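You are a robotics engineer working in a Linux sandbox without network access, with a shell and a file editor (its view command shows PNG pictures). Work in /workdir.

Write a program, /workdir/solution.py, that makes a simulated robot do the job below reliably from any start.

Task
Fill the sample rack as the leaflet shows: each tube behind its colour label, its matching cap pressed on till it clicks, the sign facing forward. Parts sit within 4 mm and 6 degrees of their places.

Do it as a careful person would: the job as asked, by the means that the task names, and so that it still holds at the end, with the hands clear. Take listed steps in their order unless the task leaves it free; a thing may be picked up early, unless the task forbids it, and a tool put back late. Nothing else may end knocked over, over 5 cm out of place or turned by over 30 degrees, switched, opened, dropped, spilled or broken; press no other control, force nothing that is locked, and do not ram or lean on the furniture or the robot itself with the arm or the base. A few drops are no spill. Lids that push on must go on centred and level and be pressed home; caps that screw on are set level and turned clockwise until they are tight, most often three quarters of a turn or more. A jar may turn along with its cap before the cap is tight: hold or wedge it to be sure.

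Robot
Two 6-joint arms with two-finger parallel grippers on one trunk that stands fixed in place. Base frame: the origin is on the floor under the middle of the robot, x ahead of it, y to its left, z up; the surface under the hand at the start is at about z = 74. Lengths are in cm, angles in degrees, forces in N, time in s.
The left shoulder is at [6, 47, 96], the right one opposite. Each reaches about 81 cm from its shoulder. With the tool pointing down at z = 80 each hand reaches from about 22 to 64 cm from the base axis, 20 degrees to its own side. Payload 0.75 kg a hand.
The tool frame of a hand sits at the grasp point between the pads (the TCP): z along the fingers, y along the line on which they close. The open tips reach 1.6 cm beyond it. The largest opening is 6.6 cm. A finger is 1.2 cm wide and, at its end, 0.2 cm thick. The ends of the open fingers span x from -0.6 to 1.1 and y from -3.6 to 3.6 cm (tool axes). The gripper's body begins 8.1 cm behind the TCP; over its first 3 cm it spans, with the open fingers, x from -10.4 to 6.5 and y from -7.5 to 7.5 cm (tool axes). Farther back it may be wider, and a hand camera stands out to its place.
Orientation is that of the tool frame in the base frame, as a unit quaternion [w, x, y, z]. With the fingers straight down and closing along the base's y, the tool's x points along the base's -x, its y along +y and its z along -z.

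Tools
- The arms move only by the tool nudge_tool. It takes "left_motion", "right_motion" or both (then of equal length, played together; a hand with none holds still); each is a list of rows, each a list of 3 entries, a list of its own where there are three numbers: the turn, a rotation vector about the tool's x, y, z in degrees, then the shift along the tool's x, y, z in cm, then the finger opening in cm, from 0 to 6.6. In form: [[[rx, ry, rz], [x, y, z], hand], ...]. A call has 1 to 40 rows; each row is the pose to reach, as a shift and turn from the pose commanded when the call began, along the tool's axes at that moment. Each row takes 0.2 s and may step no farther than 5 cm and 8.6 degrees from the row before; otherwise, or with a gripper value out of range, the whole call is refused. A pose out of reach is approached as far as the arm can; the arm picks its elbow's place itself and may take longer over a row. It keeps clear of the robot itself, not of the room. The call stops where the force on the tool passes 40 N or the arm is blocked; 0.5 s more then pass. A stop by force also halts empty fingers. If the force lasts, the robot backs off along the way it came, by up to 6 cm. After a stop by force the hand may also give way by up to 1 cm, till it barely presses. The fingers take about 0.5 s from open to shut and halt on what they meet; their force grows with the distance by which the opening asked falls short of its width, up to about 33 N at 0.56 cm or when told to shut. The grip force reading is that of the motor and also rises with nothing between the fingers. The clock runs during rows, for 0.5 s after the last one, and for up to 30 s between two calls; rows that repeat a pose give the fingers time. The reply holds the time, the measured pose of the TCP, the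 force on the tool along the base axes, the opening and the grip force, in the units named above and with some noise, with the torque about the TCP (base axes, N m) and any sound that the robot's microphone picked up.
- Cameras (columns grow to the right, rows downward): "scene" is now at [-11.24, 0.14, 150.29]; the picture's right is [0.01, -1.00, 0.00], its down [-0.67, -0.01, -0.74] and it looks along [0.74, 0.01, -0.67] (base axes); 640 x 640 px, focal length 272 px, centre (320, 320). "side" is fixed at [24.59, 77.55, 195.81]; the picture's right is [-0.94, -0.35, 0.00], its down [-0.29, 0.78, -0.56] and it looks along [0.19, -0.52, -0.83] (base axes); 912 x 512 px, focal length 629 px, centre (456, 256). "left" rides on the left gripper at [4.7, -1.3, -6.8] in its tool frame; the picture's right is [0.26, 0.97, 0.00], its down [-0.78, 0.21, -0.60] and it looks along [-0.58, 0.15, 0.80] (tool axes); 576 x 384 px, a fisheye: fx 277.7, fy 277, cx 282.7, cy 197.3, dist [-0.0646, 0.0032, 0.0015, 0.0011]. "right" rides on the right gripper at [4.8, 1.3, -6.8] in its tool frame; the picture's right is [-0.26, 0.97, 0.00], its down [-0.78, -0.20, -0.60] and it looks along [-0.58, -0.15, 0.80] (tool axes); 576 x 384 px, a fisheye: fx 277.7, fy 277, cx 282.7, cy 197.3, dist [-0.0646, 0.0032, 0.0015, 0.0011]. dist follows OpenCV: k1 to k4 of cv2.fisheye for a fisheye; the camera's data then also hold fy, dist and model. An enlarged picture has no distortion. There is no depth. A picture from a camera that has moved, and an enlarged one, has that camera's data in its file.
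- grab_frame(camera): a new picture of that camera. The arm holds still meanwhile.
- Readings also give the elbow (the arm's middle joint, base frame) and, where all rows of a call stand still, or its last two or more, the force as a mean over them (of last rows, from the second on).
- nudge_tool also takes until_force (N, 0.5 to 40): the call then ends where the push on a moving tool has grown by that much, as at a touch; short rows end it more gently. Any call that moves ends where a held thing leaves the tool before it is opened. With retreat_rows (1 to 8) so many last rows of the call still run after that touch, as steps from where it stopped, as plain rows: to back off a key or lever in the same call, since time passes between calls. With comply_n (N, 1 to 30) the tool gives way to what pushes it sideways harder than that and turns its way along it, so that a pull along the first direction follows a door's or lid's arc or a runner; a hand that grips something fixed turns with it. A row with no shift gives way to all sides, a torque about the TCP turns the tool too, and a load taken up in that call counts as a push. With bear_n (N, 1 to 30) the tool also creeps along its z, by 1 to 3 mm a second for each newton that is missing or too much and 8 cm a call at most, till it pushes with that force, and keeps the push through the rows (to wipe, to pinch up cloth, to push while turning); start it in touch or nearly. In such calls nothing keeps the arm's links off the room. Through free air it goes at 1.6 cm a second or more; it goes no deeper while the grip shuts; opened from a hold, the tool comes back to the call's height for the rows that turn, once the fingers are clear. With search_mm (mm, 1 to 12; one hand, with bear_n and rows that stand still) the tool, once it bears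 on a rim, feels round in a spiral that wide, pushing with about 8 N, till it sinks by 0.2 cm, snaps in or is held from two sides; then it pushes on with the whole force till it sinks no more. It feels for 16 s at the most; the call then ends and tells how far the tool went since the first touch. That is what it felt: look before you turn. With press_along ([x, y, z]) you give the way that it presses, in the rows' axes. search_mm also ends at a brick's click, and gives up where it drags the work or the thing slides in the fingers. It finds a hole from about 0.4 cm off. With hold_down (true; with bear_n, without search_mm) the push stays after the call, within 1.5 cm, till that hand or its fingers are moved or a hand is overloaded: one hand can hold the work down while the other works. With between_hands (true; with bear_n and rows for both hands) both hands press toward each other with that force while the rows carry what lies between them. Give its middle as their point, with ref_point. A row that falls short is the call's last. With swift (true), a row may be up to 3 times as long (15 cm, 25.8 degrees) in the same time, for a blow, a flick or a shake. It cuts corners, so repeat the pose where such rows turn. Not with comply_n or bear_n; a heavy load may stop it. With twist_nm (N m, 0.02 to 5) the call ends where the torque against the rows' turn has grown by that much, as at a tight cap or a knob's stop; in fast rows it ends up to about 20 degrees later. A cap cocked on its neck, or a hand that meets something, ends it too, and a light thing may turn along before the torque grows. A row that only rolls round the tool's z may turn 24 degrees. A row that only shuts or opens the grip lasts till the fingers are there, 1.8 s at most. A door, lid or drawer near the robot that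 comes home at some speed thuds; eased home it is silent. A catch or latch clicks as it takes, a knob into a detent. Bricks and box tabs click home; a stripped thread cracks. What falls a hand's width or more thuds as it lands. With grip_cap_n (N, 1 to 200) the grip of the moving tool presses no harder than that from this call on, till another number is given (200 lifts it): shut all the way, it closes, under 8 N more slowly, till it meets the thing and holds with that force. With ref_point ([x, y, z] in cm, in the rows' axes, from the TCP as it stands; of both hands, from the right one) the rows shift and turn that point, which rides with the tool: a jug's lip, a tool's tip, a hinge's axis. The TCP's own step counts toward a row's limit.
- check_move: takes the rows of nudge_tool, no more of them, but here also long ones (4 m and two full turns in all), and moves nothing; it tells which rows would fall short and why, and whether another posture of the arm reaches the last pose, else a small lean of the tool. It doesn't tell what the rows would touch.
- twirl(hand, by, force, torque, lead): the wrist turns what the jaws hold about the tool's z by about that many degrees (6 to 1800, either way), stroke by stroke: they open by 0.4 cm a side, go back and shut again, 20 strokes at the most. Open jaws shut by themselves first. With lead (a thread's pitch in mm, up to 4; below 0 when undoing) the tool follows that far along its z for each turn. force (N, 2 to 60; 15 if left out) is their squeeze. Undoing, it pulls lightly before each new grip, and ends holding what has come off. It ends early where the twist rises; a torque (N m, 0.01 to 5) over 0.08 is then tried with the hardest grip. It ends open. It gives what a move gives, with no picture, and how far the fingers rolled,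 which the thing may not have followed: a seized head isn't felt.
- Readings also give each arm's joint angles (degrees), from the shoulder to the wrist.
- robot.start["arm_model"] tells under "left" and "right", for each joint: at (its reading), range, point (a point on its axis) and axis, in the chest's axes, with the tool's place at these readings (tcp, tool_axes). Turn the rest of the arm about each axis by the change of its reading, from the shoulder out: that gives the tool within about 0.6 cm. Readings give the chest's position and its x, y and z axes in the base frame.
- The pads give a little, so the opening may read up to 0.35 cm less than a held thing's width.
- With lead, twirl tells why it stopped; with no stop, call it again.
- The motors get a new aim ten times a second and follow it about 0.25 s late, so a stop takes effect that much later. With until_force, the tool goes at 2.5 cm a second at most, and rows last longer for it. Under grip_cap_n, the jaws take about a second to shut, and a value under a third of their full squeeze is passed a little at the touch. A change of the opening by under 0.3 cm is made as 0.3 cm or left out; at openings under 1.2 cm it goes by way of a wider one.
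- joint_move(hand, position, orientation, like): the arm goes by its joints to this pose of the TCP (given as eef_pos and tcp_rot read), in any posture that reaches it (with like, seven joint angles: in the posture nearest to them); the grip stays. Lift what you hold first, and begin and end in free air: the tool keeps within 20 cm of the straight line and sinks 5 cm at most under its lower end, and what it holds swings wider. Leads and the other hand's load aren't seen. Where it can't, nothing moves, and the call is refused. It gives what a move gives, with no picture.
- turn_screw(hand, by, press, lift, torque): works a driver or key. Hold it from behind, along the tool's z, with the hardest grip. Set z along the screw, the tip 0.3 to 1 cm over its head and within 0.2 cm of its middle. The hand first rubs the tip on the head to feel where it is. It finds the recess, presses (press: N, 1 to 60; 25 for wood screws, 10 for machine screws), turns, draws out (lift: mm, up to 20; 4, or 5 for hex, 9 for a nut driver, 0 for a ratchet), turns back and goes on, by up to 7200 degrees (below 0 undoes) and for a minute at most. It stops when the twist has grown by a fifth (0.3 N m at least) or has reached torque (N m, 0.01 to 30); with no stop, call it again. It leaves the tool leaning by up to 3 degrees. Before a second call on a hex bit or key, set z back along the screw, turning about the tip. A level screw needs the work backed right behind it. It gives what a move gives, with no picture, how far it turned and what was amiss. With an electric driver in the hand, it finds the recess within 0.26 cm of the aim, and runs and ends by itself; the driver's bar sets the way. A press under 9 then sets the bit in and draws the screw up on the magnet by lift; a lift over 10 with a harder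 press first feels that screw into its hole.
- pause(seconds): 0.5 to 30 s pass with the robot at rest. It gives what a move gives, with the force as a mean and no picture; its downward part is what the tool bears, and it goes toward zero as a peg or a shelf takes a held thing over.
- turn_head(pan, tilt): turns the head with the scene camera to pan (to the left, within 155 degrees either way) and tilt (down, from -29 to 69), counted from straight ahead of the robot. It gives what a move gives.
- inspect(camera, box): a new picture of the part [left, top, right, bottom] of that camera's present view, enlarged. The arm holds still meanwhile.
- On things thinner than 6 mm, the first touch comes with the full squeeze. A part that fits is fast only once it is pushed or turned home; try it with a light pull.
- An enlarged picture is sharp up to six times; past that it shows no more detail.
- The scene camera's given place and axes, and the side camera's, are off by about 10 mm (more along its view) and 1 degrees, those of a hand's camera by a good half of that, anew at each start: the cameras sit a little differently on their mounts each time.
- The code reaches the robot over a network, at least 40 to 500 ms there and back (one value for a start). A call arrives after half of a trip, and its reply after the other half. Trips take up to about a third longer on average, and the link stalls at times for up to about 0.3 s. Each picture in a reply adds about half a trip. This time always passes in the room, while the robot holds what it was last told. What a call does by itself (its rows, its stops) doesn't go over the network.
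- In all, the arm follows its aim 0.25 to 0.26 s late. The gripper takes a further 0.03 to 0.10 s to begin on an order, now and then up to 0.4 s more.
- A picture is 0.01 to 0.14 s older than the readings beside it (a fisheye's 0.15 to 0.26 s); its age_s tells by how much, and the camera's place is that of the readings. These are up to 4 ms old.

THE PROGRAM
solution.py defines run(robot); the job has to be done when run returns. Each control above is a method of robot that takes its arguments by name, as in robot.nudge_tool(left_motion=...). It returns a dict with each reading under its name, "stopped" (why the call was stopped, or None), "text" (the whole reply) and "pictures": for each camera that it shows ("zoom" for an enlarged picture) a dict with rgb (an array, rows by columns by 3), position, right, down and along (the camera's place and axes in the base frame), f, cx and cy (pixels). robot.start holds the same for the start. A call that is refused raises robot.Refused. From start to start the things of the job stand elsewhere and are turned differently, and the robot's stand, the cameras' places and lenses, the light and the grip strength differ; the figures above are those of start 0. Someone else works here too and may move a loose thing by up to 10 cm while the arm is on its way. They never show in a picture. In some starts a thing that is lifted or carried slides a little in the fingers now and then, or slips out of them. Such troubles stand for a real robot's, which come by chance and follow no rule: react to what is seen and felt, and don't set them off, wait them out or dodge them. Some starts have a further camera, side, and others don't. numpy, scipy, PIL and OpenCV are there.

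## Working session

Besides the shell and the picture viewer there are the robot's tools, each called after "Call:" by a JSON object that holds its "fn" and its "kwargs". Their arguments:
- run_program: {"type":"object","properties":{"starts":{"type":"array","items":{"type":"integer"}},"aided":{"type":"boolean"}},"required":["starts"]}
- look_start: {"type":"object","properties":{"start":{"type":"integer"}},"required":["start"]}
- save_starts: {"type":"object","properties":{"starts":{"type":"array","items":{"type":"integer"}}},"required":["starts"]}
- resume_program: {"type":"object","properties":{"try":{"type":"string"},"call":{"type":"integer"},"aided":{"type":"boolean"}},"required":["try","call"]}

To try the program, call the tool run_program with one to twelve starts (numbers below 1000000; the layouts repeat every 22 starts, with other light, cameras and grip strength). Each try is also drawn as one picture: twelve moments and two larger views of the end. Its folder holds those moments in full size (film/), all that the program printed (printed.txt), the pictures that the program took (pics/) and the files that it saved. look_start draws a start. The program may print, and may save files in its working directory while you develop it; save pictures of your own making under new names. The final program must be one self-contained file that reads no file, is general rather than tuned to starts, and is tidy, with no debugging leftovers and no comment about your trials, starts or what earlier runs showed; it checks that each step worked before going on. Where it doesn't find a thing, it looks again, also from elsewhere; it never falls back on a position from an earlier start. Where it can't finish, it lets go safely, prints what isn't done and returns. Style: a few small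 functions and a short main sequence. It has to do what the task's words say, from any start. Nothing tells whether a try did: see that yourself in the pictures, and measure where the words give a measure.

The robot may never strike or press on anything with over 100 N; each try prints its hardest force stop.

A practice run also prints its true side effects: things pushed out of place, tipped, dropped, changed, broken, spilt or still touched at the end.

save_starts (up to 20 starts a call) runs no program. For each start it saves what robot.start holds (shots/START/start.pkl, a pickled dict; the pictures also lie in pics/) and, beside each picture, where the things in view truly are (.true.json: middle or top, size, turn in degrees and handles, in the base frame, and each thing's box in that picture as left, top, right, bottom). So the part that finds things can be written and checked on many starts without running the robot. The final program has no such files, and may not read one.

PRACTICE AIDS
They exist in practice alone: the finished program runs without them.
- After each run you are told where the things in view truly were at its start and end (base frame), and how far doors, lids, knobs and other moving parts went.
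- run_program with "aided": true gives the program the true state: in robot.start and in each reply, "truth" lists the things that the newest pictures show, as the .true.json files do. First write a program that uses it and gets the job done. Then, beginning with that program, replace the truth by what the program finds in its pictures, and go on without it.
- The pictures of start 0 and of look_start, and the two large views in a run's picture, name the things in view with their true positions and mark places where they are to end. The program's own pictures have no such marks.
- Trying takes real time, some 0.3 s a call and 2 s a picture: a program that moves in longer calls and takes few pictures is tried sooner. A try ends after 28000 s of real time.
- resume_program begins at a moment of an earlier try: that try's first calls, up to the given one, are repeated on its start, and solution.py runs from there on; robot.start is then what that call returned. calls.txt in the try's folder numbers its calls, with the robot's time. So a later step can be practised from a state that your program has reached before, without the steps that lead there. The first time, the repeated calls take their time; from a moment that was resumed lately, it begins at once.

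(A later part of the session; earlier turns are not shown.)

```bash
cd /workdir && wc -l src/*.py && cat src/z_main.py src/i_parts.py
```

```text
   76 src/a_geometry.py
  167 src/b_arm.py
  120 src/c_things.py
  149 src/d_view.py
  113 src/e_cameras.py
   46 src/f_find.py
  160 src/g_bench.py
   58 src/h_plan.py
  176 src/i_parts.py
  138 src/j_rack.py
  148 src/k_sign.py
   73 src/z_main.py
 1424 total


# ---------------------------------------------------------------- the job

def recover(bench):
    """Sets down a tube or cap that is still held, and lifts the hands clear."""
    for hand in bench.hands:
        hand.relax()
        if hand.load is bench.sign and 0.2 < hand.width < 0.8:
            bench.rise(hand)
            continue
        if hand.load and hand.width > 1:
            bench.rise(hand)
            set_down(bench, hand)
        hand.grip(max(hand.opening, RELEASE) if hand.load else hand.opening)
        hand.load = None
        bench.rise(hand)


def insist(bench, step, *arguments):
    """Does a step; after a mishap it starts that step anew."""
    for attempt in range(8):
        try:
            if attempt:
                recover(bench)
            trace('step', bench, step, arguments)
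            return step(bench, *arguments)
        except (Mishap, bench.robot.Refused) as trouble:
            print(trouble)
    raise Mishap("gave up after repeated mishaps")


def prepare(bench):
    for hand in bench.hands:
        hand.anchor()
    bench.park()
    for hand in bench.hands:
        hand.find_mount()
    bench.calibrate(8)


def add_part(bench, part):
    bring_rack(bench, 5)
    place_part(bench, part)


def add_sign(bench):
    bench.survey()
    place_sign(bench)


def fill_rack(bench):
    """The leaflet's order: the back row's tubes, their caps, the front row's tubes, their caps, the sign."""
    for part in sorted(bench.tubes + bench.caps, key=lambda part: (-part.hole[1], part.kind == "cap", part.hole[0])):
        if not part.done:
            insist(bench, add_part, part)
    if not bench.sign.done:
        insist(bench, add_sign)
    bench.survey()
    for cap in bench.caps:
        check_seated(bench, cap)


def run(robot):
    bench = Bench(robot)
    try:
        insist(bench, prepare)
        insist(bench, bring_rack, 3)
        insist(bench, Bench.calibrate, 6)
        insist(bench, Bench.read_labels)
        fill_rack(bench)
    except Mishap as trouble:
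        print("Not finished:", trouble)


# ---------------------------------------------------------------- tubes and caps

# The height of the rim over the hole, and how deep the part goes past that rim.
SEATS = {"tube": (0, HOLE_DEPTH), "cap": (6.9, 1.1)}
# The lean, and steps of: its share, the way sideways, the height over the rim, the push beyond that.
HOOKS = {"tube": (12, [(1, 0.45, 0.9, 0), (1, 0.45, 0, 0.4), (1, -0.5, 0, 0.5), (0, -0.5, -0.2, 0.5), (0, 0, -2.6, 0.5)]),
         "cap": (20, [(1, -0.55, 1.1, 0), (1, -0.55, 0.1, 0.1), (1, 1.2, 0, 0.2), (0, 1, -0.2, 0.5), (0, 0, -0.8, 0.5)])}


def locate(view, part):
    """Sets a part's place on the table from a close view."""
    guess = align(view, part.outline, part.pose, np.eye(4), [0, 0, 0, span(1.5, 0.25), span(1.5, 0.25), 0], 3)[1]
    pose, support, _ = fit([view], part.outline, guess, [0, 0, 0, 1, 1, 0], reaches=(6, 4, 3, 2, 2), grain=2)
    trace('locate', part, pose, support)
    part.pose = pose if support > 0.4 else None
    if part.pose is None:
        raise Mishap(f"the {part.name} is not where it was")


def check_hold(hand):
    """Measures anew how a part sits in the fingers, where it may have slid."""
    part, view = hand.load, hand.look()
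    if abs(hand.width - 2 * part.radius + 0.15) > 0.3:
        raise Mishap(f"the {part.name} is not in the fingers")
    pinch, first = shift(GRIPS[part.kind][0] * Z), hand.pose @ hand.first_hold
    turns = span(8, 1) if part.kind == "tube" else 0
    unmoved = align(view, part.outline, first, pinch, [0, span(1, 1), 0, 0, 0, span(0.1, 0.1)], 3)[0]
    score, guess = align(view, part.outline, first, pinch, [0, turns, 0, 0, 0, span(1.3, 0.1) - 0.9], 3)
    pose, support, _ = fit([view], part.outline, guess, [0, 2.5, 0, 0.15, 0, 0.3], pinch, (5, 4, 3, 2, 2, 2), 2)
    moved = support > 0.4 and (part.kind == "cap" or score > unmoved + 4.5)
    hand.hold = inverse(hand.pose) @ pose if moved else hand.first_hold
    trace('hold', hand, pose, support, score - unmoved)
    return view


def pick(bench, hand, part, grasp, hold):
    aside = shift(-part.pose[:3, 3]) @ grasp
    hand.opening = OPEN
    bench.go_above(hand, grasp)
    view, expected = hand.look(), part.pose
    bench.find_parts([view])
    if part.pose is None or norm(part.pose[:3, 3] - expected[:3, 3]) > 2.5:
        raise Mishap(f"the {part.name} has been moved")
    locate(view, part)
    hand.move(shift(part.pose[:3, 3] + 3.5 * Z) @ aside, 1.5)
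    locate(hand.look(), part)
    hand.move(shift(part.pose[:3, 3]) @ aside, 0.5)
    hand.settle(shift(part.pose[:3, 3]) @ aside)
    hand.grip(0)
    hand.load, hand.first_hold = part, hold
    check_hold(hand)
    bench.rise(hand)


def release(bench, hand):
    hand.relax()
    hand.load.pose = shift((hand.pose @ hand.hold)[:3, 3])
    hand.grip(RELEASE)
    hand.load = None
    bench.rise(hand)


def carry(bench, hand, place, things):
    """Brings the held part high above a place; gives its pose at that place and a view from above."""
    cost, pose = best_turn(hand, place, hand.hold, RELEASE, things)
    if cost == np.inf:
        raise Mishap(f"there is no room to set the {hand.load.name} down")
    bench.go_above(hand, pose)
    return pose @ hand.hold, check_hold(hand)


def set_down(bench, hand):
    part = hand.load
    place, _ = carry(bench, hand, free_place(bench, hand, part), bench.things())
    pose = place @ inverse(hand.hold)
    hand.move(shift(3 * Z) @ pose)
    hand.move(shift(0.6 * Z) @ pose, 1)
    hand.settle(shift(0.6 * Z) @ pose, hand.hold[:3, 3], within=0.25)
    hand.move(shift(-0.4 * hand.softness() * Z) @ pose, 0.25, free=False)
    release(bench, hand)
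    part.pose[2, 3] = TABLE


def take(bench, part, places=None, depth=0):
    """Picks a part up so that it can be set at one of two places, one for each hand; first makes room for that."""
    things = bench.things(part, bench.tubes[part.layer] if bench.tubes[part.layer].done else None)
    choice = choose_grasp(bench, part, places or [free_place(bench, hand, part) for hand in bench.hands], things)
    if choice:
        bench.park(*[hand for hand in bench.hands if hand is not choice[0]])
        pick(bench, choice[0], part, *choice[1:])
        return choice[0]
    others = bench.loose([other for other in bench.tubes + bench.caps if other is not part])
    if depth > 3 or not (places or others):
        raise Mishap(f"the {part.name} is out of reach")
    blocker = part if places else min(others, key=lambda other: other.distance(apply(part.pose, part.hull(2))).min() - other.height)
    set_down(bench, take(bench, blocker, None, depth + 1))
    return take(bench, part, places, depth + 1)


def thread_in(hand, keys, point):
    """Leads a point of the held thing, slowly and in touch, through some poses."""
    tool = shift(-point) @ inverse(hand.hold)
    hand.move(shift(1.5 * Z) @ keys[0] @ tool)
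    hand.move(keys[0] @ tool, 1)
    hand.settle(keys[0] @ tool, apply(hand.hold, point))
    trace('hover', hand, keys[-1])
    path = []
    for start, end in zip(keys, keys[1:]):
        change = untwist(inverse(start) @ end)
        count = int(max(norm(change[:3]) / 2, norm(change[3:]) / 0.25)) + 1
        path += [hand.solve(between(start, end, (i + 1) / count) @ tool) for i in range(count)]
    hand.follow(path, free=False)
    trace('in', hand, keys[-1])


def tilt_in(hand, rim, things, firm):
    """Hooks the held tube's edge into, or the cap's over, a rim and rights it; gives what it lacks of its depth."""
    def keys(lean):
        return [rim @ frame(turn(X, share * lean), [0, np.sign(lean) * y, z - firm * push]) for share, y, z, push in steps]

    def cost(lean):
        poses = [key @ inverse(hand.hold) for key in keys(lean)[:3]]
        return min(strain(hand, poses, hand.width, things), 2 * TIGHT) - abs(lean) - 0.01 * hand.margin(poses[0])

    most, steps = HOOKS[hand.load.kind]
    thread_in(hand, keys(min(most * np.array([1, -1, 0.6, -0.6]), key=cost)), 0 * Z)
    return (hand.pose @ hand.hold)[2, 3] - rim[2, 3] + SEATS[hand.load.kind][1]


def press_home(hand, rim):
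    """Presses the held cap straight down, harder and harder, till it snaps."""
    x, y, _ = (hand.pose @ hand.hold)[:3, 3]
    for _ in range(12):
        if hand.snapped or hand.reply["stopped"] or hand.reply[hand.side + "_ft_force"][2] > 30:
            break
        hand.push(frame(rim[:3, :3], [x, y, (hand.pose @ hand.hold)[2, 3] - 0.45]) @ inverse(hand.hold))
        trace('press', hand, shift(-1.1 * Z) @ rim)
    return hand.snapped


def check_seated(bench, part):
    """Looks whether a part that was let go stands in its place in the rack."""
    part.pose, part.done = shift(seat_of(part, bench.rack.pose)), True
    for view in itertools.islice(bench.overviews(), 5):
        pose, support, _ = fit([view], part.outline, part.pose, [0, 0, 0, 0.3, 0.3, 0.3], reaches=(5, 3, 2, 2), grain=2)
        trace('seated', part, pose, support)
        if support > 0.5 and norm((pose - part.pose)[:3, 3]) < 0.7:
            return
    part.pose, part.done = None, False
    raise Mishap(f"the {part.name} is not in its place")


def seat_of(part, rack):
    height, depth = SEATS[part.kind]
    return apply(rack, part.hole + (height - depth) * Z)


def place_part(bench, part):
    """Sets a tube into its hole or presses a cap onto its tube."""
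    place, depth = shift(seat_of(part, bench.rack.pose)), SEATS[part.kind][1]
    hand = take(bench, part, [place] * 2)
    things, hand.snapped = bench.things(bench.tubes[part.layer]), False
    for aside, firm in ((-0.1, 1), (-0.3, 1.3), (0.2, 1.3)):
        pose, view = carry(bench, hand, place, things)
        bench.rack_from(view)
        hand.move(shift(7 * Z) @ pose @ inverse(hand.hold))
        rim = frame(pose[:3, :3], seat_of(part, bench.rack_from(check_hold(hand)))) @ shift([aside, 0, depth])
        if norm((hand.hold - hand.first_hold)[:3, 3]) > 1.6:
            raise Mishap(f"the {part.name} has slid in the fingers")
        lack = tilt_in(hand, rim, things, firm * hand.softness())
        if hand.snapped or lack < 0.65 and (part.kind == "tube" or press_home(hand, rim)):
            release(bench, hand)
            return check_seated(bench, part)
    raise Mishap(f"the {part.name} does not go home")
```

```bash
cd /workdir && sed -n 1,400p runs/029_start32/out.txt | tail -n 120 | cut -c1-220
```

```text
#2 == prepare play [0.00 0.00 0.00 0.00] [0.00 0.00 0.00 0.00]
#61 == bring_rack play [0.33 0.13 -0.07 0.22] [0.36 -0.01 -0.12 0.27]
#64 survey 3 rack [60.10 10.78] -76.2 true [60.30 10.10] -77
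#66 locate orange tube [46.19 21.74] moved [0.29 -0.26] sup 0.95 vs true [-0.51 0.54]
#68 locate orange tube [46.25 21.79] moved [0.06 0.05] sup 0.88 vs true [-0.45 0.59]
#71 hold l orange tube tilt 14 w 2.54 fit [-0.54 -0.12 0.17] sup 1.00 gain 0.0 true-mine [0.64 -0.23 0.12] tilt 1 vs 0
#74 hold l orange tube tilt 14 w 2.54 fit [-0.60 -0.13 0.16] sup 1.00 gain 0.0 true-mine [0.42 0.55 0.05] tilt 1 vs 1
#85 survey 3 rack [60.10 10.78] -76.2 true [60.30 10.10] -77
#87 locate red tube [43.23 -3.85] moved [0.13 0.05] sup 0.90 vs true [-0.17 0.45]
#89 locate red tube [43.25 -3.82] moved [0.01 0.03] sup 0.90 vs true [-0.15 0.48]
#93 hold r red tube tilt 14 w 2.55 fit [-0.96 -0.01 0.13] sup 0.55 gain 0.0 true-mine [-0.24 -0.51 0.16] tilt 1 vs 0
#97 hold r red tube tilt 14 w 2.55 fit [-0.29 -0.01 0.13] sup 0.64 gain 0.0 true-mine [-0.60 -0.06 0.04] tilt 2 vs 0
#107 survey 3 rack [60.10 10.78] -76.2 true [60.30 10.10] -77
#109 rack [59.90 10.85 74.13] yaw -76.2 lean 0.1 sup 0.88
#111 rack [59.81 10.85 74.12] yaw -76.1 lean 0.0 sup 0.90
#114 pin l tilt 24 [-0.13 0.07 0.09] [-7.7, 6.0, 6.4] [60.3, 10.1, 79.9] -77.0 0 
#115 pin l tilt 24 [0.85 0.36 -0.05] [16.7, -9.0, 3.0] [60.3, 10.1, 79.9] -77.0 0 
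#116 pin l tilt 24 [1.00 0.79 0.11] [26.5, -10.7, 2.3] [59.6, 10.2, 79.9] -78.0 0 
#117 pin l tilt 24 [0.69 0.96 0.11] [25.0, -6.6, 0.5] [58.5, 10.0, 79.9] -80.0 0 
#118 pin l tilt 24 [0.65 0.92 0.05] [26.8, -1.7, 5.0] [57.5, 9.7, 79.9] -80.0 0 
#119 pin l tilt 24 [-0.30 -0.24 0.11] [21.8, 0.5, 5.9] [54.5, 8.2, 79.9] -78.0 0 
#120 pin l tilt 24 [-0.48 -0.63 0.18] [21.2, -4.5, 5.5] [52.4, 7.3, 79.9] -79.0 0 
#121 pin l tilt 24 [-0.02 -0.22 0.15] [22.3, -7.8, 4.6] [51.0, 7.1, 79.9] -80.0 0 
#122 pin l tilt 24 [0.03 0.22 0.13] [18.4, -2.2, 2.4] [49.2, 6.9, 79.9] -82.0 0 
#123 pin l tilt 24 [0.25 0.18 0.26] [19.8, -3.5, 5.2] [47.5, 6.4, 79.9] -82.0 0 
#124 pin l tilt 24 [-0.03 0.18 0.19] [21.5, -5.0, 5.3] [45.3, 5.7, 79.9] -83.0 0 
#125 pin l tilt 24 [-0.03 -0.00 0.21] [19.3, -0.8, 6.4] [43.4, 5.1, 79.9] -83.0 0 
#126 pin l tilt 24 [-0.02 -0.03 0.18] [19.7, -2.2, 4.7] [41.5, 4.5, 79.9] -84.0 0 
#127 pin l tilt 24 [-0.10 -0.08 0.26] [15.6, 3.1, 4.2] [41.5, 4.5, 79.9] -84.0 0 
#134 survey 3 rack [41.14 4.88] -83.2 true [41.50 4.50] -84
#136 locate black cap [39.36 -17.67] moved [-0.24 0.23] sup 1.00 vs true [0.16 0.33]
#138 locate black cap [39.30 -17.70] moved [-0.06 -0.03] sup 0.91 vs true [0.10 0.30]
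#146 hold r black cap tilt 14 w 3.02 fit [-0.00 0.09 0.20] sup 0.79 gain 1.8 true-mine [-0.19 -0.16 -0.03] tilt 0 vs 0
#150 hold r black cap tilt 14 w 3.02 fit [-0.20 0.17 0.15] sup 0.93 gain 0.5 true-mine [-0.32 -0.70 0.04] tilt 1 vs 0
#161 survey 3 rack [41.14 4.88] -83.2 true [41.50 4.50] -84
#163 rack [41.26 4.88 73.92] yaw -83.3 lean 0.6 sup 0.94
#165 rack [41.22 4.86 73.91] yaw -83.4 lean 0.7 sup 0.88
#167 pin r tilt 16 [-0.19 0.10 0.09] [3.4, 3.3, 3.4] [41.5, 4.5, 79.9] -84.0 0 
#168 pin r tilt 16 [0.41 0.40 -0.15] [21.3, 24.9, 1.7] [41.4, 4.3, 79.9] -84.0 0 
#169 pin r tilt 16 [0.16 0.08 -0.02] [20.6, 23.6, 2.5] [40.5, 3.5, 79.9] -86.0 0 
#170 pin r tilt 16 [0.05 -0.07 0.04] [19.0, 22.5, 1.7] [39.9, 2.7, 79.9] -87.0 0 
#171 pin r tilt 16 [0.02 -0.12 0.05] [18.3, 21.5, 1.7] [39.3, 2.1, 79.9] -88.0 0 
#172 pin r tilt 16 [0.06 0.02 0.15] [18.7, 21.6, 2.1] [38.1, 1.0, 79.9] -90.0 0 
#173 pin r tilt 16 [-0.02 0.11 0.30] [15.3, 21.0, 2.7] [36.9, -0.2, 79.9] -93.0 0 
#174 pin r tilt 16 [-0.13 -0.02 0.32] [10.8, 12.3, 0.5] [36.8, -0.4, 79.9] -93.0 0 
#181 survey 3 rack [36.49 -0.02] -92.3 true [36.80 -0.40] -93
#181 == calibrate play [0.38 -0.19 -0.16 0.16] [0.43 0.12 -0.07 0.23]
#215 == read_labels play [0.22 -0.19 -0.16 0.21] [0.42 -0.02 -0.11 0.09]
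#216 == add_part green tube play [0.22 -0.19 -0.16 0.21] [0.42 -0.02 -0.11 0.09]
#219 survey 3 rack [36.74 0.08] -92.2 true [36.80 -0.40] -93
#221 locate green tube [60.92 45.93] moved [-0.38 0.13] sup 0.95 vs true [-0.88 0.93]
#223 locate green tube [60.95 45.92] moved [0.03 -0.00] sup 0.97 vs true [-0.85 0.92]
#230 hold l green tube tilt 22 w 2.54 fit [-1.75 -0.04 -0.56] sup 0.87 gain 2.5 true-mine [0.53 -1.03 -0.18] tilt 0 vs 0
#234 hold l green tube tilt 22 w 2.54 fit [-0.99 -0.01 -0.31] sup 0.57 gain 1.2 true-mine [0.30 -0.52 -0.18] tilt 1 vs 1
#234 rack [36.60 0.18 74.00] yaw -92.3 lean 0.1 sup 0.81
#236 hold l green tube tilt 22 w 2.54 fit [-1.14 -0.03 -0.32] sup 0.60 gain 1.3 true-mine [0.31 -0.46 -0.15] tilt 0 vs 0
#236 rack [36.55 0.16 73.95] yaw -92.3 lean 0.2 sup 0.85
#241 hover [-0.02 -0.34 3.36] lean 12 true [-0.27 -0.24 3.15] tilt 12 [1.3, -2.0, 4.3]  
#242 in [0.32 -0.04 0.10] lean 1 true [0.02 0.04 -0.05] tilt 1 [-0.6, 2.7, 14.0]  
#248 seated green tube [0.01 -0.00 -0.01] sup 0.55 ([39.1, 7.7, 83.0], 0)
#248 == add_part pink tube play [0.42 -0.19 -0.16 0.09] [0.42 -0.02 -0.11 0.09]
#251 survey 3 rack [36.74 0.08] -92.2 true [36.80 -0.40] -93
#253 locate pink tube [55.41 -32.56] moved [0.41 0.04] sup 0.72 vs true [0.41 0.74]
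#255 locate pink tube [55.45 -32.51] moved [0.04 0.05] sup 0.77 vs true [0.45 0.79]
#259 hold r pink tube tilt 22 w 2.56 fit [1.21 0.04 -0.01] sup 0.78 gain 0.2 true-mine [-0.81 -0.65 0.04] tilt 0 vs 0
#263 hold r pink tube tilt 22 w 2.54 fit [0.61 -0.02 -0.01] sup 0.68 gain 0.0 true-mine [-0.13 -0.58 0.13] tilt 0 vs 0
#263 rack [36.67 0.04 73.86] yaw -92.3 lean 0.6 sup 0.92
#265 hold r pink tube tilt 22 w 2.54 fit [0.27 -0.01 -0.04] sup 0.74 gain 0.0 true-mine [-0.18 -0.63 0.07] tilt 0 vs 0
#265 rack [36.60 0.03 73.86] yaw -92.3 lean 0.3 sup 0.87
#267 hover [-0.03 0.52 3.61] lean 12 true [-0.28 0.43 3.65] tilt 12 [1.5, 3.1, 4.4]  
#268 in [0.30 0.06 -0.06] lean 1 true [-0.00 0.04 0.05] tilt 1 [-2.5, -5.7, 11.1]  
#276 seated pink tube [0.06 -0.01 0.03] sup 0.64 ([38.8, 1.2, 83.0], 0)
#276 == add_part orange tube play [0.42 -0.19 -0.16 0.09] [0.55 0.40 -0.24 -0.02]
#279 survey 3 rack [36.74 0.08] -92.2 true [36.80 -0.40] -93
#281 locate orange tube [30.55 31.17] moved [0.05 0.07] sup 1.00 vs true [-0.65 0.37]
#283 locate orange tube [30.50 31.15] moved [-0.05 -0.02] sup 1.00 vs true [-0.70 0.35]
#286 hold l orange tube tilt 14 w 2.54 fit [-0.20 -0.01 0.28] sup 0.84 gain 1.5 true-mine [0.59 0.58 0.21] tilt 1 vs 0
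#289 hold l orange tube tilt 14 w 2.54 fit [-0.48 -0.02 0.24] sup 0.71 gain 1.0 true-mine [0.31 -0.24 0.10] tilt 1 vs 0
#289 rack [36.74 0.07 74.04] yaw -92.3 lean 0.3 sup 0.80
#291 hold l orange tube tilt 14 w 2.54 fit [0.58 0.02 0.20] sup 0.76 gain 1.0 true-mine [0.31 -0.22 0.13] tilt 1 vs 1
#291 rack [36.62 0.11 73.99] yaw -92.2 lean 0.2 sup 0.80
#294 hover [-0.05 0.51 3.39] lean 12 true [-0.34 0.52 3.45] tilt 12 [7.4, -16.6, -2.4]  
#295 in [0.41 -0.05 -0.17] lean 1 true [0.13 -0.03 0.05] tilt 2 [6.5, -12.0, 15.3]  
#302 seated orange tube [0.16 -0.10 0.17] sup 0.52 ([38.4, -5.4, 83.0], 0)
#302 == add_part purple tube play [0.25 -0.24 -0.21 0.31] [0.55 0.40 -0.24 -0.02]
#305 survey 3 rack [36.73 0.08] -92.2 true [36.80 -0.40] -93
#307 locate purple tube [60.96 -14.76] moved [-0.34 -0.36] sup 0.55 vs true [0.16 0.84]
#309 locate purple tube [60.92 -14.75] moved [-0.03 0.01] sup 0.63 vs true [0.12 0.85]
#314 hold r purple tube tilt 30 w 2.56 fit [-1.23 0.01 -0.14] sup 0.47 gain 0.0 true-mine [-0.46 -0.73 -0.15] tilt 0 vs 0
#319 hold r purple tube tilt 30 w 2.54 fit [-0.78 0.02 -0.11] sup 0.74 gain 0.0 true-mine [-0.12 -0.56 -0.05] tilt 1 vs 0
#319 rack [36.68 0.12 73.87] yaw -92.2 lean 0.2 sup 0.86
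#321 hold r purple tube tilt 30 w 2.54 fit [-1.26 0.04 -0.12] sup 0.68 gain 0.0 true-mine [-0.13 -0.50 -0.11] tilt 0 vs 0
#321 rack [36.63 0.06 73.92] yaw -92.2 lean 0.3 sup 0.88
#324 hover [-0.09 -0.37 3.47] lean 12 true [-0.12 -0.43 3.45] tilt 12 [0.6, -0.4, 2.8]  
#325 in [0.38 0.14 0.06] lean 1 true [0.23 0.15 -0.05] tilt 1 [-4.1, -4.6, 10.6]  
#331 seated purple tube [0.06 0.03 0.03] sup 0.44 ([38.2, -11.7, 83.0], 0)
#332 seated purple tube [0.00 0.00 0.00] sup 0.00 ([38.2, -11.7, 83.0], 0)
#333 seated purple tube [0.06 0.03 0.03] sup 0.49 ([38.2, -11.7, 83.0], 0)
#336 seated purple tube [0.00 0.00 0.00] sup 0.00 ([38.2, -11.7, 83.0], 0)
#339 seated purple tube [0.22 0.04 0.13] sup 0.43 ([38.2, -11.7, 83.0], 0)
!! #339 the purple tube is not in its place
#343 == add_part purple tube play [0.34 -0.15 -0.38 0.58] [0.37 0.09 -0.11 0.18]
!! #376 could not find the purple tube
#380 == add_part purple tube play [0.31 0.60 -0.54 0.13] [0.62 0.02 -0.18 0.09]
!! #414 could not find the purple tube
#418 == add_part purple tube play [0.42 0.44 -0.34 -0.03] [0.43 0.20 -0.36 0.35]
!! #454 could not find the purple tube
#458 == add_part purple tube play [0.59 0.19 -0.12 0.01] [0.48 -0.05 -0.17 0.22]
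!! #492 could not find the purple tube
#496 == add_part purple tube play [0.41 -0.02 -0.08 0.10] [0.14 0.23 -0.33 0.23]
!! #531 could not find the purple tube
#535 == add_part purple tube play [0.33 -0.18 -0.03 -0.06] [0.29 -0.28 0.01 0.24]
!! #570 could not find the purple tube
#574 == add_part purple tube play [0.20 -0.04 -0.13 0.29] [0.25 0.07 -0.19 0.10]
!! #611 could not find the purple tube
!! #611 Not finished: gave up after repeated mishaps
```

```bash
cd /workdir && cat src/a_geometry.py src/b_arm.py src/c_things.py
```

```text
import itertools

import cv2
import numpy as np
from scipy.optimize import least_squares, linear_sum_assignment
from scipy.spatial.transform import Rotation

X, Y, Z = np.eye(3)


# ---------------------------------------------------------------- frames

def turn(axis, degrees):
    return cv2.Rodrigues(np.radians(degrees) * np.asarray(axis, float))[0]


def frame(rotation=np.eye(3), position=(0, 0, 0)):
    pose = np.eye(4)
    pose[:3, :3], pose[:3, 3] = rotation, position
    return pose


def shift(vector):
    return frame(position=vector)


def inverse(pose):
    return frame(pose[:3, :3].T, -pose[:3, :3].T @ pose[:3, 3])


def apply(pose, points):
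    return np.asarray(points) @ pose[:3, :3].T + pose[:3, 3]


def twist(vector):
    """The pose for a rotation vector (degrees) followed by a shift (cm)."""
    return frame(turn(vector[:3], 1), vector[3:6])


def untwist(pose):
    return np.r_[Rotation.from_matrix(pose[:3, :3]).as_rotvec(degrees=True), pose[:3, 3]]


def norm(vectors):
    return np.linalg.norm(vectors, axis=-1)


def unit(vectors):
    return vectors / (norm(vectors)[..., None] + 1e-12)


def wrap(degrees):
    return (degrees + 180) % 360 - 180


def bearing(vector):
    return np.degrees(np.arctan2(vector[1], vector[0]))


def angle(a, b):
    return np.degrees(np.arccos(np.clip(unit(a) @ unit(b), -1, 1)))


def swing(a, b):
    """The shortest rotation that takes direction a to direction b."""
    return turn(unit(np.cross(a, b)), angle(a, b))


def between(start, end, share):
    step = untwist(inverse(start) @ end)
    return start @ twist(step * share)


def leaning(azimuth, tilt):
    """Tool axes with the fingers leaning from straight down toward an azimuth."""
    return turn(Z, azimuth) @ turn(Y, 180 - tilt)


# ---------------------------------------------------------------- arms

UPPER_ARM, FOREARM, HAND, ELBOW_BEND, LONGEST = 30.58, 30.0, 19.97, 11.22, 60.0
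JOINT_LOW = np.array([-170, -98, 20, -165, 5, -168])
JOINT_HIGH = np.array([170, 68.5, 165, 165, 120, 168])
JOINT_PLAY = np.array([[-0.1, -0.6, -0.7, -0.1, -0.3, -0.1], [0.1, 0.55, -0.1, 0.1, 0.1, 0.1]])
SHOULDER_LOAD = np.outer([-0.044, -0.016], [0, 1, 0, 0, 0, 0])


class Mishap(Exception):
    """A step went wrong."""


class Arm:
    """One arm. Poses are true ones: the joint readings plus the calibrated offsets."""

    def __init__(self, robot, side):
        self.robot, self.side = robot, side
        self.sign = 1 if side == "left" else -1
        self.shoulder = np.array([6, 47.0 * self.sign, 96])
        self.offset = np.zeros(6)
        self.play, self.snapped, self.adrift = JOINT_PLAY.copy(), False, True
        self.read(robot.start)
        self.aim, self.opening = self.joints.copy(), 6.6

    def forward(self, q):
        base = turn(Z, -self.sign * q[0])
        fore = base @ turn(Y, q[1] + q[2])
        tool = fore @ turn(Z, -self.sign * q[3]) @ turn(Y, q[4]) @ turn(Z, -self.sign * q[5])
        elbow = self.shoulder + UPPER_ARM * (base @ turn(Y, q[1] + ELBOW_BEND))[:, 2]
        return frame(tool, elbow + FOREARM * fore[:, 2] + HAND * tool[:, 2])

    def solve(self, pose):
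        """Joint angles for a pose, with the elbow up and the wrist bent down."""
        wrist = pose[:3, 3] - HAND * pose[:3, 2] - self.shoulder
        span, azimuth = norm(wrist), bearing(wrist)
        cosines = [(UPPER_ARM ** 2 + span ** 2 - FOREARM ** 2) / (2 * UPPER_ARM * span),
                   (span ** 2 - UPPER_ARM ** 2 - FOREARM ** 2) / (2 * UPPER_ARM * FOREARM)]
        lift, bend = np.degrees(np.arccos(np.clip(cosines, -1, 1)))
        upper = angle(wrist, Z) - lift
        rest = (turn(Z, azimuth) @ turn(Y, upper + bend)).T @ pose[:3, :3]
        return np.array([-self.sign * azimuth, upper - ELBOW_BEND, bend + ELBOW_BEND,
                         -self.sign * bearing(rest[:, 2]), angle(rest[:, 2], Z),
                         -self.sign * bearing(rest[2] * [-1, 1, 0])])

    def margin(self, pose):
        """Degrees between the joints at a pose and their limits; negative where out of reach."""
        q = self.solve(pose)
        return min((q - JOINT_LOW).min(), (JOINT_HIGH - q).min())

    def drawn_in(self, pose):
        """A pose shifted toward the shoulder as far as needed to be in reach."""
        wrist = pose[:3, 3] - HAND * pose[:3, 2] - self.shoulder
        excess = norm(wrist[:2]) - np.sqrt(max(LONGEST ** 2 - wrist[2] ** 2, 0))
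        return shift(-max(excess, 0) * unit(wrist * (X + Y))) @ pose

    def read(self, reply):
        self.joints = np.delete(reply[self.side + "_joint angles"], 2)
        self.width = reply[self.side + "_gripper_width"]
        self.snapped |= "snap" in reply["text"]
        self.reply = reply

    @property
    def pose(self):
        return self.forward(self.joints + self.offset)

    def slack(self, q):
        """How far the command lies from each joint as it creeps down (row 0) or up (row 1)."""
        reach = UPPER_ARM * np.sin(np.radians(q[1] + ELBOW_BEND)) + FOREARM * np.sin(np.radians(q[1] + q[2]))
        return self.play + reach * SHOULDER_LOAD

    def lead(self, path):
        """Joint commands along a path of true angles, and the way each joint turns last."""
        aims, last, way = [], self.joints, np.zeros(6)
        for q in np.array(path) - self.offset:
            way = np.where(abs(q - last) > 0.08, np.sign(q - last), way)
            ahead = np.choose(way > 0, self.slack(q))
            aims += [np.where(way == 0, self.aim, angles + ahead) for angles in ([q] if aims else [last, q])]
            last = np.where(abs(q - last) > 0.08, q, last)
        return aims, way

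    def follow(self, path, free=True):
        """Follows a path of true joint angles; in free air it also learns the joints' play."""
        aims, way = self.lead(path)
        self.send(aims + aims[-1:])
        if free and self.reply["stopped"]:
            raise Mishap(f"the {self.side} arm {self.reply['stopped']}")
        surplus = self.aim - self.joints - self.slack(self.joints)
        self.adrift |= free and abs(surplus).max() > 2
        if free and not self.adrift:
            self.play += 0.5 * np.clip(surplus, -1, 1) * [way < 0, way > 0]
            self.play = np.clip(self.play, JOINT_PLAY - 0.7, JOINT_PLAY + 0.7)
            self.play += np.maximum(self.play[0] - self.play[1], 0) * [way > 0, way < 0] * [[-1], [1]]
        return self.reply

    def rows(self, aims):
        origin = inverse(self.forward(self.aim))
        steps = [untwist(origin @ self.forward(q)) for q in aims]
        return [[step[:3].tolist(), step[3:].tolist(), float(self.opening)] for step in steps]

    def send(self, aims, **options):
        """Plays joint commands, cut into rows and calls of allowed length."""
        fine = []
        for start, end in zip([self.aim] + list(aims), aims):
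            for count in itertools.count(1):
                piece = np.linspace(start, end, count + 1)
                poses = [self.forward(q) for q in piece]
                steps = np.array([untwist(inverse(a) @ b) for a, b in zip(poses, poses[1:])])
                if norm(steps[:, :3]).max() < 7.5 and norm(steps[:, 3:]).max() < 4.5:
                    break
            fine += list(piece[1:])
        for first in range(0, len(fine), 40):
            part = fine[first:first + 40]
            self.read(self.robot.nudge_tool(**{self.side + "_motion": self.rows(part)}, **options))
            self.aim = part[-1]
            if self.reply["stopped"]:
                self.aim, self.adrift = self.joints + self.slack(self.joints).mean(0), True
                break
        return self.reply

    def line(self, goal, step=3.0):
        start = self.pose
        change = untwist(inverse(start) @ goal)
        count = int(max(norm(change[:3]) / 2, norm(change[3:])) / step) + 1
        return [self.solve(between(start, goal, (i + 1) / count)) for i in range(count)]

    def move(self, goal, step=3.0, free=True):
        return self.follow(self.line(goal, step), free)

    def travel(self, goal):
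        return self.follow([self.solve(goal)])

    def anchor(self):
        """Makes the commanded pose known again by commanding the present one outright."""
        self.aim = self.joints + self.slack(self.joints).mean(0)
        pose = self.forward(self.aim)
        x, y, z, w = Rotation.from_matrix(pose[:3, :3]).as_quat()
        self.read(self.robot.joint_move(hand=self.side, position=pose[:3, 3].tolist(),
                                        orientation=[w, x, y, z], like=np.insert(self.aim, 2, 0).tolist()))
        self.adrift = False

    def settle(self, goal, point=(0, 0, 0), within=0.12, tries=5):
        """Brings a point that rides with the tool to where it lies at the goal pose."""
        for _ in range(tries):
            miss = apply(goal, point) - apply(self.pose, point)
            if norm(miss * [1, 1, 0.4]) < within and angle(goal[:3, 2], self.pose[:3, 2]) < 0.8:
                return True
            self.move(goal)
        return False

    def softness(self):
        """How much farther than at short reach the command must lie beyond a touch to press as hard."""
        return max(norm((self.pose[:3, 3] - self.shoulder)[:2]) / 42, 1) ** 2

    def push(self, goal, rows=2):
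        """Against a load: adds to the command what the tool still lacks of a goal."""
        aim = self.aim + self.solve(goal) - self.offset - self.joints
        return self.send([*np.linspace(self.aim, aim, rows + 1)[1:], aim])

    def relax(self):
        return self.send([self.joints + self.slack(self.joints).mean(0)] * 2)

    def grip(self, opening, **options):
        self.opening = opening
        return self.send([self.aim] * 3, **options)


# ---------------------------------------------------------------- the things and their outlines

TABLE = 74.0
COLOURS = ["green", "pink", "orange", "purple", "black", "red", "blue", "yellow"]
WOOD, DARK, LIGHT, BARE = len(COLOURS) + np.arange(4)

# The rack's frame: x to the right, y to the back, z up from the table. Back row first.
RACK_PROFILE = np.array([(0, -7.3, 0), (0, -7.3, 3.6), (0, -1.3, 3.6), (0, -1.3, 6.8),
                         (0, 5.4, 6.8), (0, 5.4, 11.8), (0, 7.3, 11.8), (0, 7.3, 0)])
RACK_BLOCKS = np.array([[(-15, y, 0), (15, 7.3, z)] for _, y, z in RACK_PROFILE[1:6:2]])
HOLES = np.array([(x + 6.5 * i, y, z) for x, y, z in ((-8.125, 1.9, 6.8), (-11.375, -4.5, 3.6)) for i in range(4)])
LABELS = np.array([(x, -1.3, 5.4) if z > 5 else (x, -7.3, 2.2) for x, _, z in HOLES])
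HOLE_RADIUS, HOLE_DEPTH = 1.39, 2.6
FINGER_CORNERS = np.array([(-0.08, 0, 1.5), (-1.68, 0.45, -3), (0.89, 0.19, 1.51), (1.52, 1.49, -1.5)])
SHAPES = {"tube": [(0.15, 9.0, 1.15)], "cap": [(0, 1.35, 1.6), (1.35, 1.9, 1.15)]}
SLOT, SLOT_HALF, SLOT_DEPTH = np.array([0, 6.35, 11.8]), np.array([10.15, 0.35, 0]), 1.8


def edge(start, end, inward, layer, count=None):
    """Rows of a point, its edge's direction, the way inward, and the picture layer that is high there."""
    start, end = np.array(start, float), np.array(end, float)
    count = count or int(norm(end - start) / 0.6) + 1
    points = start + np.outer((np.arange(count) + 0.5) / count, end - start)
    return np.c_[points, np.tile(np.r_[unit(end - start), unit(np.array(inward)), layer], (count, 1))]


def arc(centre, radius, layer, first=0, last=360, count=28):
    angles = np.radians(first + (np.arange(count) + 0.5) / count * (last - first))
    outward = np.c_[np.cos(angles), np.sin(angles), 0 * angles]
    return np.c_[centre + radius * outward, np.cross(Z, outward), -outward, np.full(count, layer)]


def rectangle(centre, across, up, layer):
    return np.vstack([edge(centre + a - b, centre + a + b, -a, layer)
                      for a, b in ((across, up), (-across, up), (up, across), (-up, across))])


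def crosses(blocks, starts, ends):
    """Which straight lines pass through any of these boxes."""
    limits = (blocks[:, :, None] + [[[0.03]], [[-0.03]]] - starts) / (ends - starts + 1e-9)
    return (limits.min(1).max(2).clip(0) < limits.max(1).min(2).clip(None, 1)).any(0)


def rack_outline(eye):
    faces, rims, marks = [-Y, Z, -Y, Z, -Y, Z, Y], [], []
    for i, (start, end) in enumerate(zip(RACK_PROFILE, RACK_PROFILE[1:])):
        sides = [(start + 15 * side, end + 15 * side, side) for side in (X, -X)]
        for a, b, other in sides + [(end - 15 * X, end + 15 * X, faces[(i + 1) % 7])] * (i in (0, 2, 4, 5)):
            if (eye - a) @ faces[i] * ((eye - a) @ other) < 0:
                rims.append(edge(a, b, -faces[i] - other, WOOD))
    rims = np.vstack(rims)
    outside = rims[:, :3] - 0.15 * rims[:, 6:9]
    rims = rims[~crosses(RACK_BLOCKS, outside, 2 * outside - eye)]
    for hole, label in zip(HOLES, LABELS):
        marks += [arc(hole, HOLE_RADIUS, DARK)] * int(angle(eye - hole, Z) < 78)
        marks += [rectangle(label, 1.83 * X, 1.2 * Z, LIGHT)] * int(angle(eye - label, -Y) < 78)
    edges = np.vstack([rims, rectangle(SLOT, SLOT_HALF * X, SLOT_HALF * Y, DARK)] + marks)
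    return edges[~crosses(RACK_BLOCKS, edges[:, :3], eye)]


def finger_outline(opening):
    low, inner_root, high, outer_root = FINGER_CORNERS + opening / 2 * Y
    edges = np.vstack([edge(low, inner_root, X + Y, DARK, 24), edge(high, outer_root, -X - Y, DARK, 20),
                       edge(low + X, low, Y - Z, DARK, 4)])
    return np.vstack([edges, edges * [1, -1, 1, 1, -1, 1, 1, -1, 1, 1]])


def sign_outline(eye):
    """The blue band along the top of the printed face."""
    return rectangle(np.array([0, -0.25, 7.42]), 10 * X, 2.08 * Z, COLOURS.index("blue"))


def lattice(block, step):
    """Points that fill a box."""
    axes = [np.linspace(low, high, int(np.ceil((high - low) / step)) + 1) for low, high in np.transpose(block)]
    return np.stack(np.meshgrid(*axes), -1).reshape(-1, 3)


class Thing:
    """Boxes in a frame that sits in the middle of the thing's underside, each grown sideways by a radius."""

    def __init__(self, name, blocks, radius=0.0):
        self.name, self.blocks, self.radius = name, np.array(blocks, float), radius
        self.pose, self.done = None, False

    def hull(self, step=99):
        grown = self.blocks + np.outer([-1, 1], X + Y) * self.radius
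        return np.vstack([lattice(block, step) for block in grown])

    def distance(self, points):
        local = apply(inverse(self.pose), points)
        outside = np.maximum(self.blocks[:, None, 0] - local, local - self.blocks[:, None, 1])
        return np.maximum(norm(outside[..., :2].clip(0)) - self.radius, outside[..., 2]).min(0)


class Part(Thing):
    """A tube or a cap."""

    def __init__(self, colour, kind):
        self.layer, self.kind, self.hole = COLOURS.index(colour), kind, None
        radius, self.height = (1.35, 9.5) if kind == "tube" else (1.6, 1.9)
        super().__init__(f"{colour} {kind}", [[(0, 0, 0), (0, 0, self.height)]], radius)

    def outline(self, eye):
        """The silhouette of its coloured cylinders."""
        pieces = []
        for low, high, radius in SHAPES[self.kind]:
            pieces += [arc(z * Z, radius, self.layer) for z in (low, high)]
            aside = np.degrees(np.arccos(min(radius / (norm(eye[:2]) + 1e-6), 1)))
            for outward in (turn(Z, bearing(eye) + way * aside) @ X for way in (-1, 1)):
                pieces.append(edge(radius * outward + low * Z, radius * outward + high * Z, -outward, self.layer))
        edges = np.vstack(pieces)
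        rays = edges[:, :3] - eye
        nearest, free = -rays[:, :2] @ eye[:2] / (norm(rays[:, :2]) ** 2 + 1e-9), True
        for low, high, radius in SHAPES[self.kind]:
            shares = np.sort((np.array([[low], [high]]) - eye[2]) / (rays[:, 2] + 1e-9), 0)
            free &= norm(eye[:2] + np.clip(nearest, *shares)[:, None] * rays[:, :2]) > radius - 0.005
        return edges[free]
```

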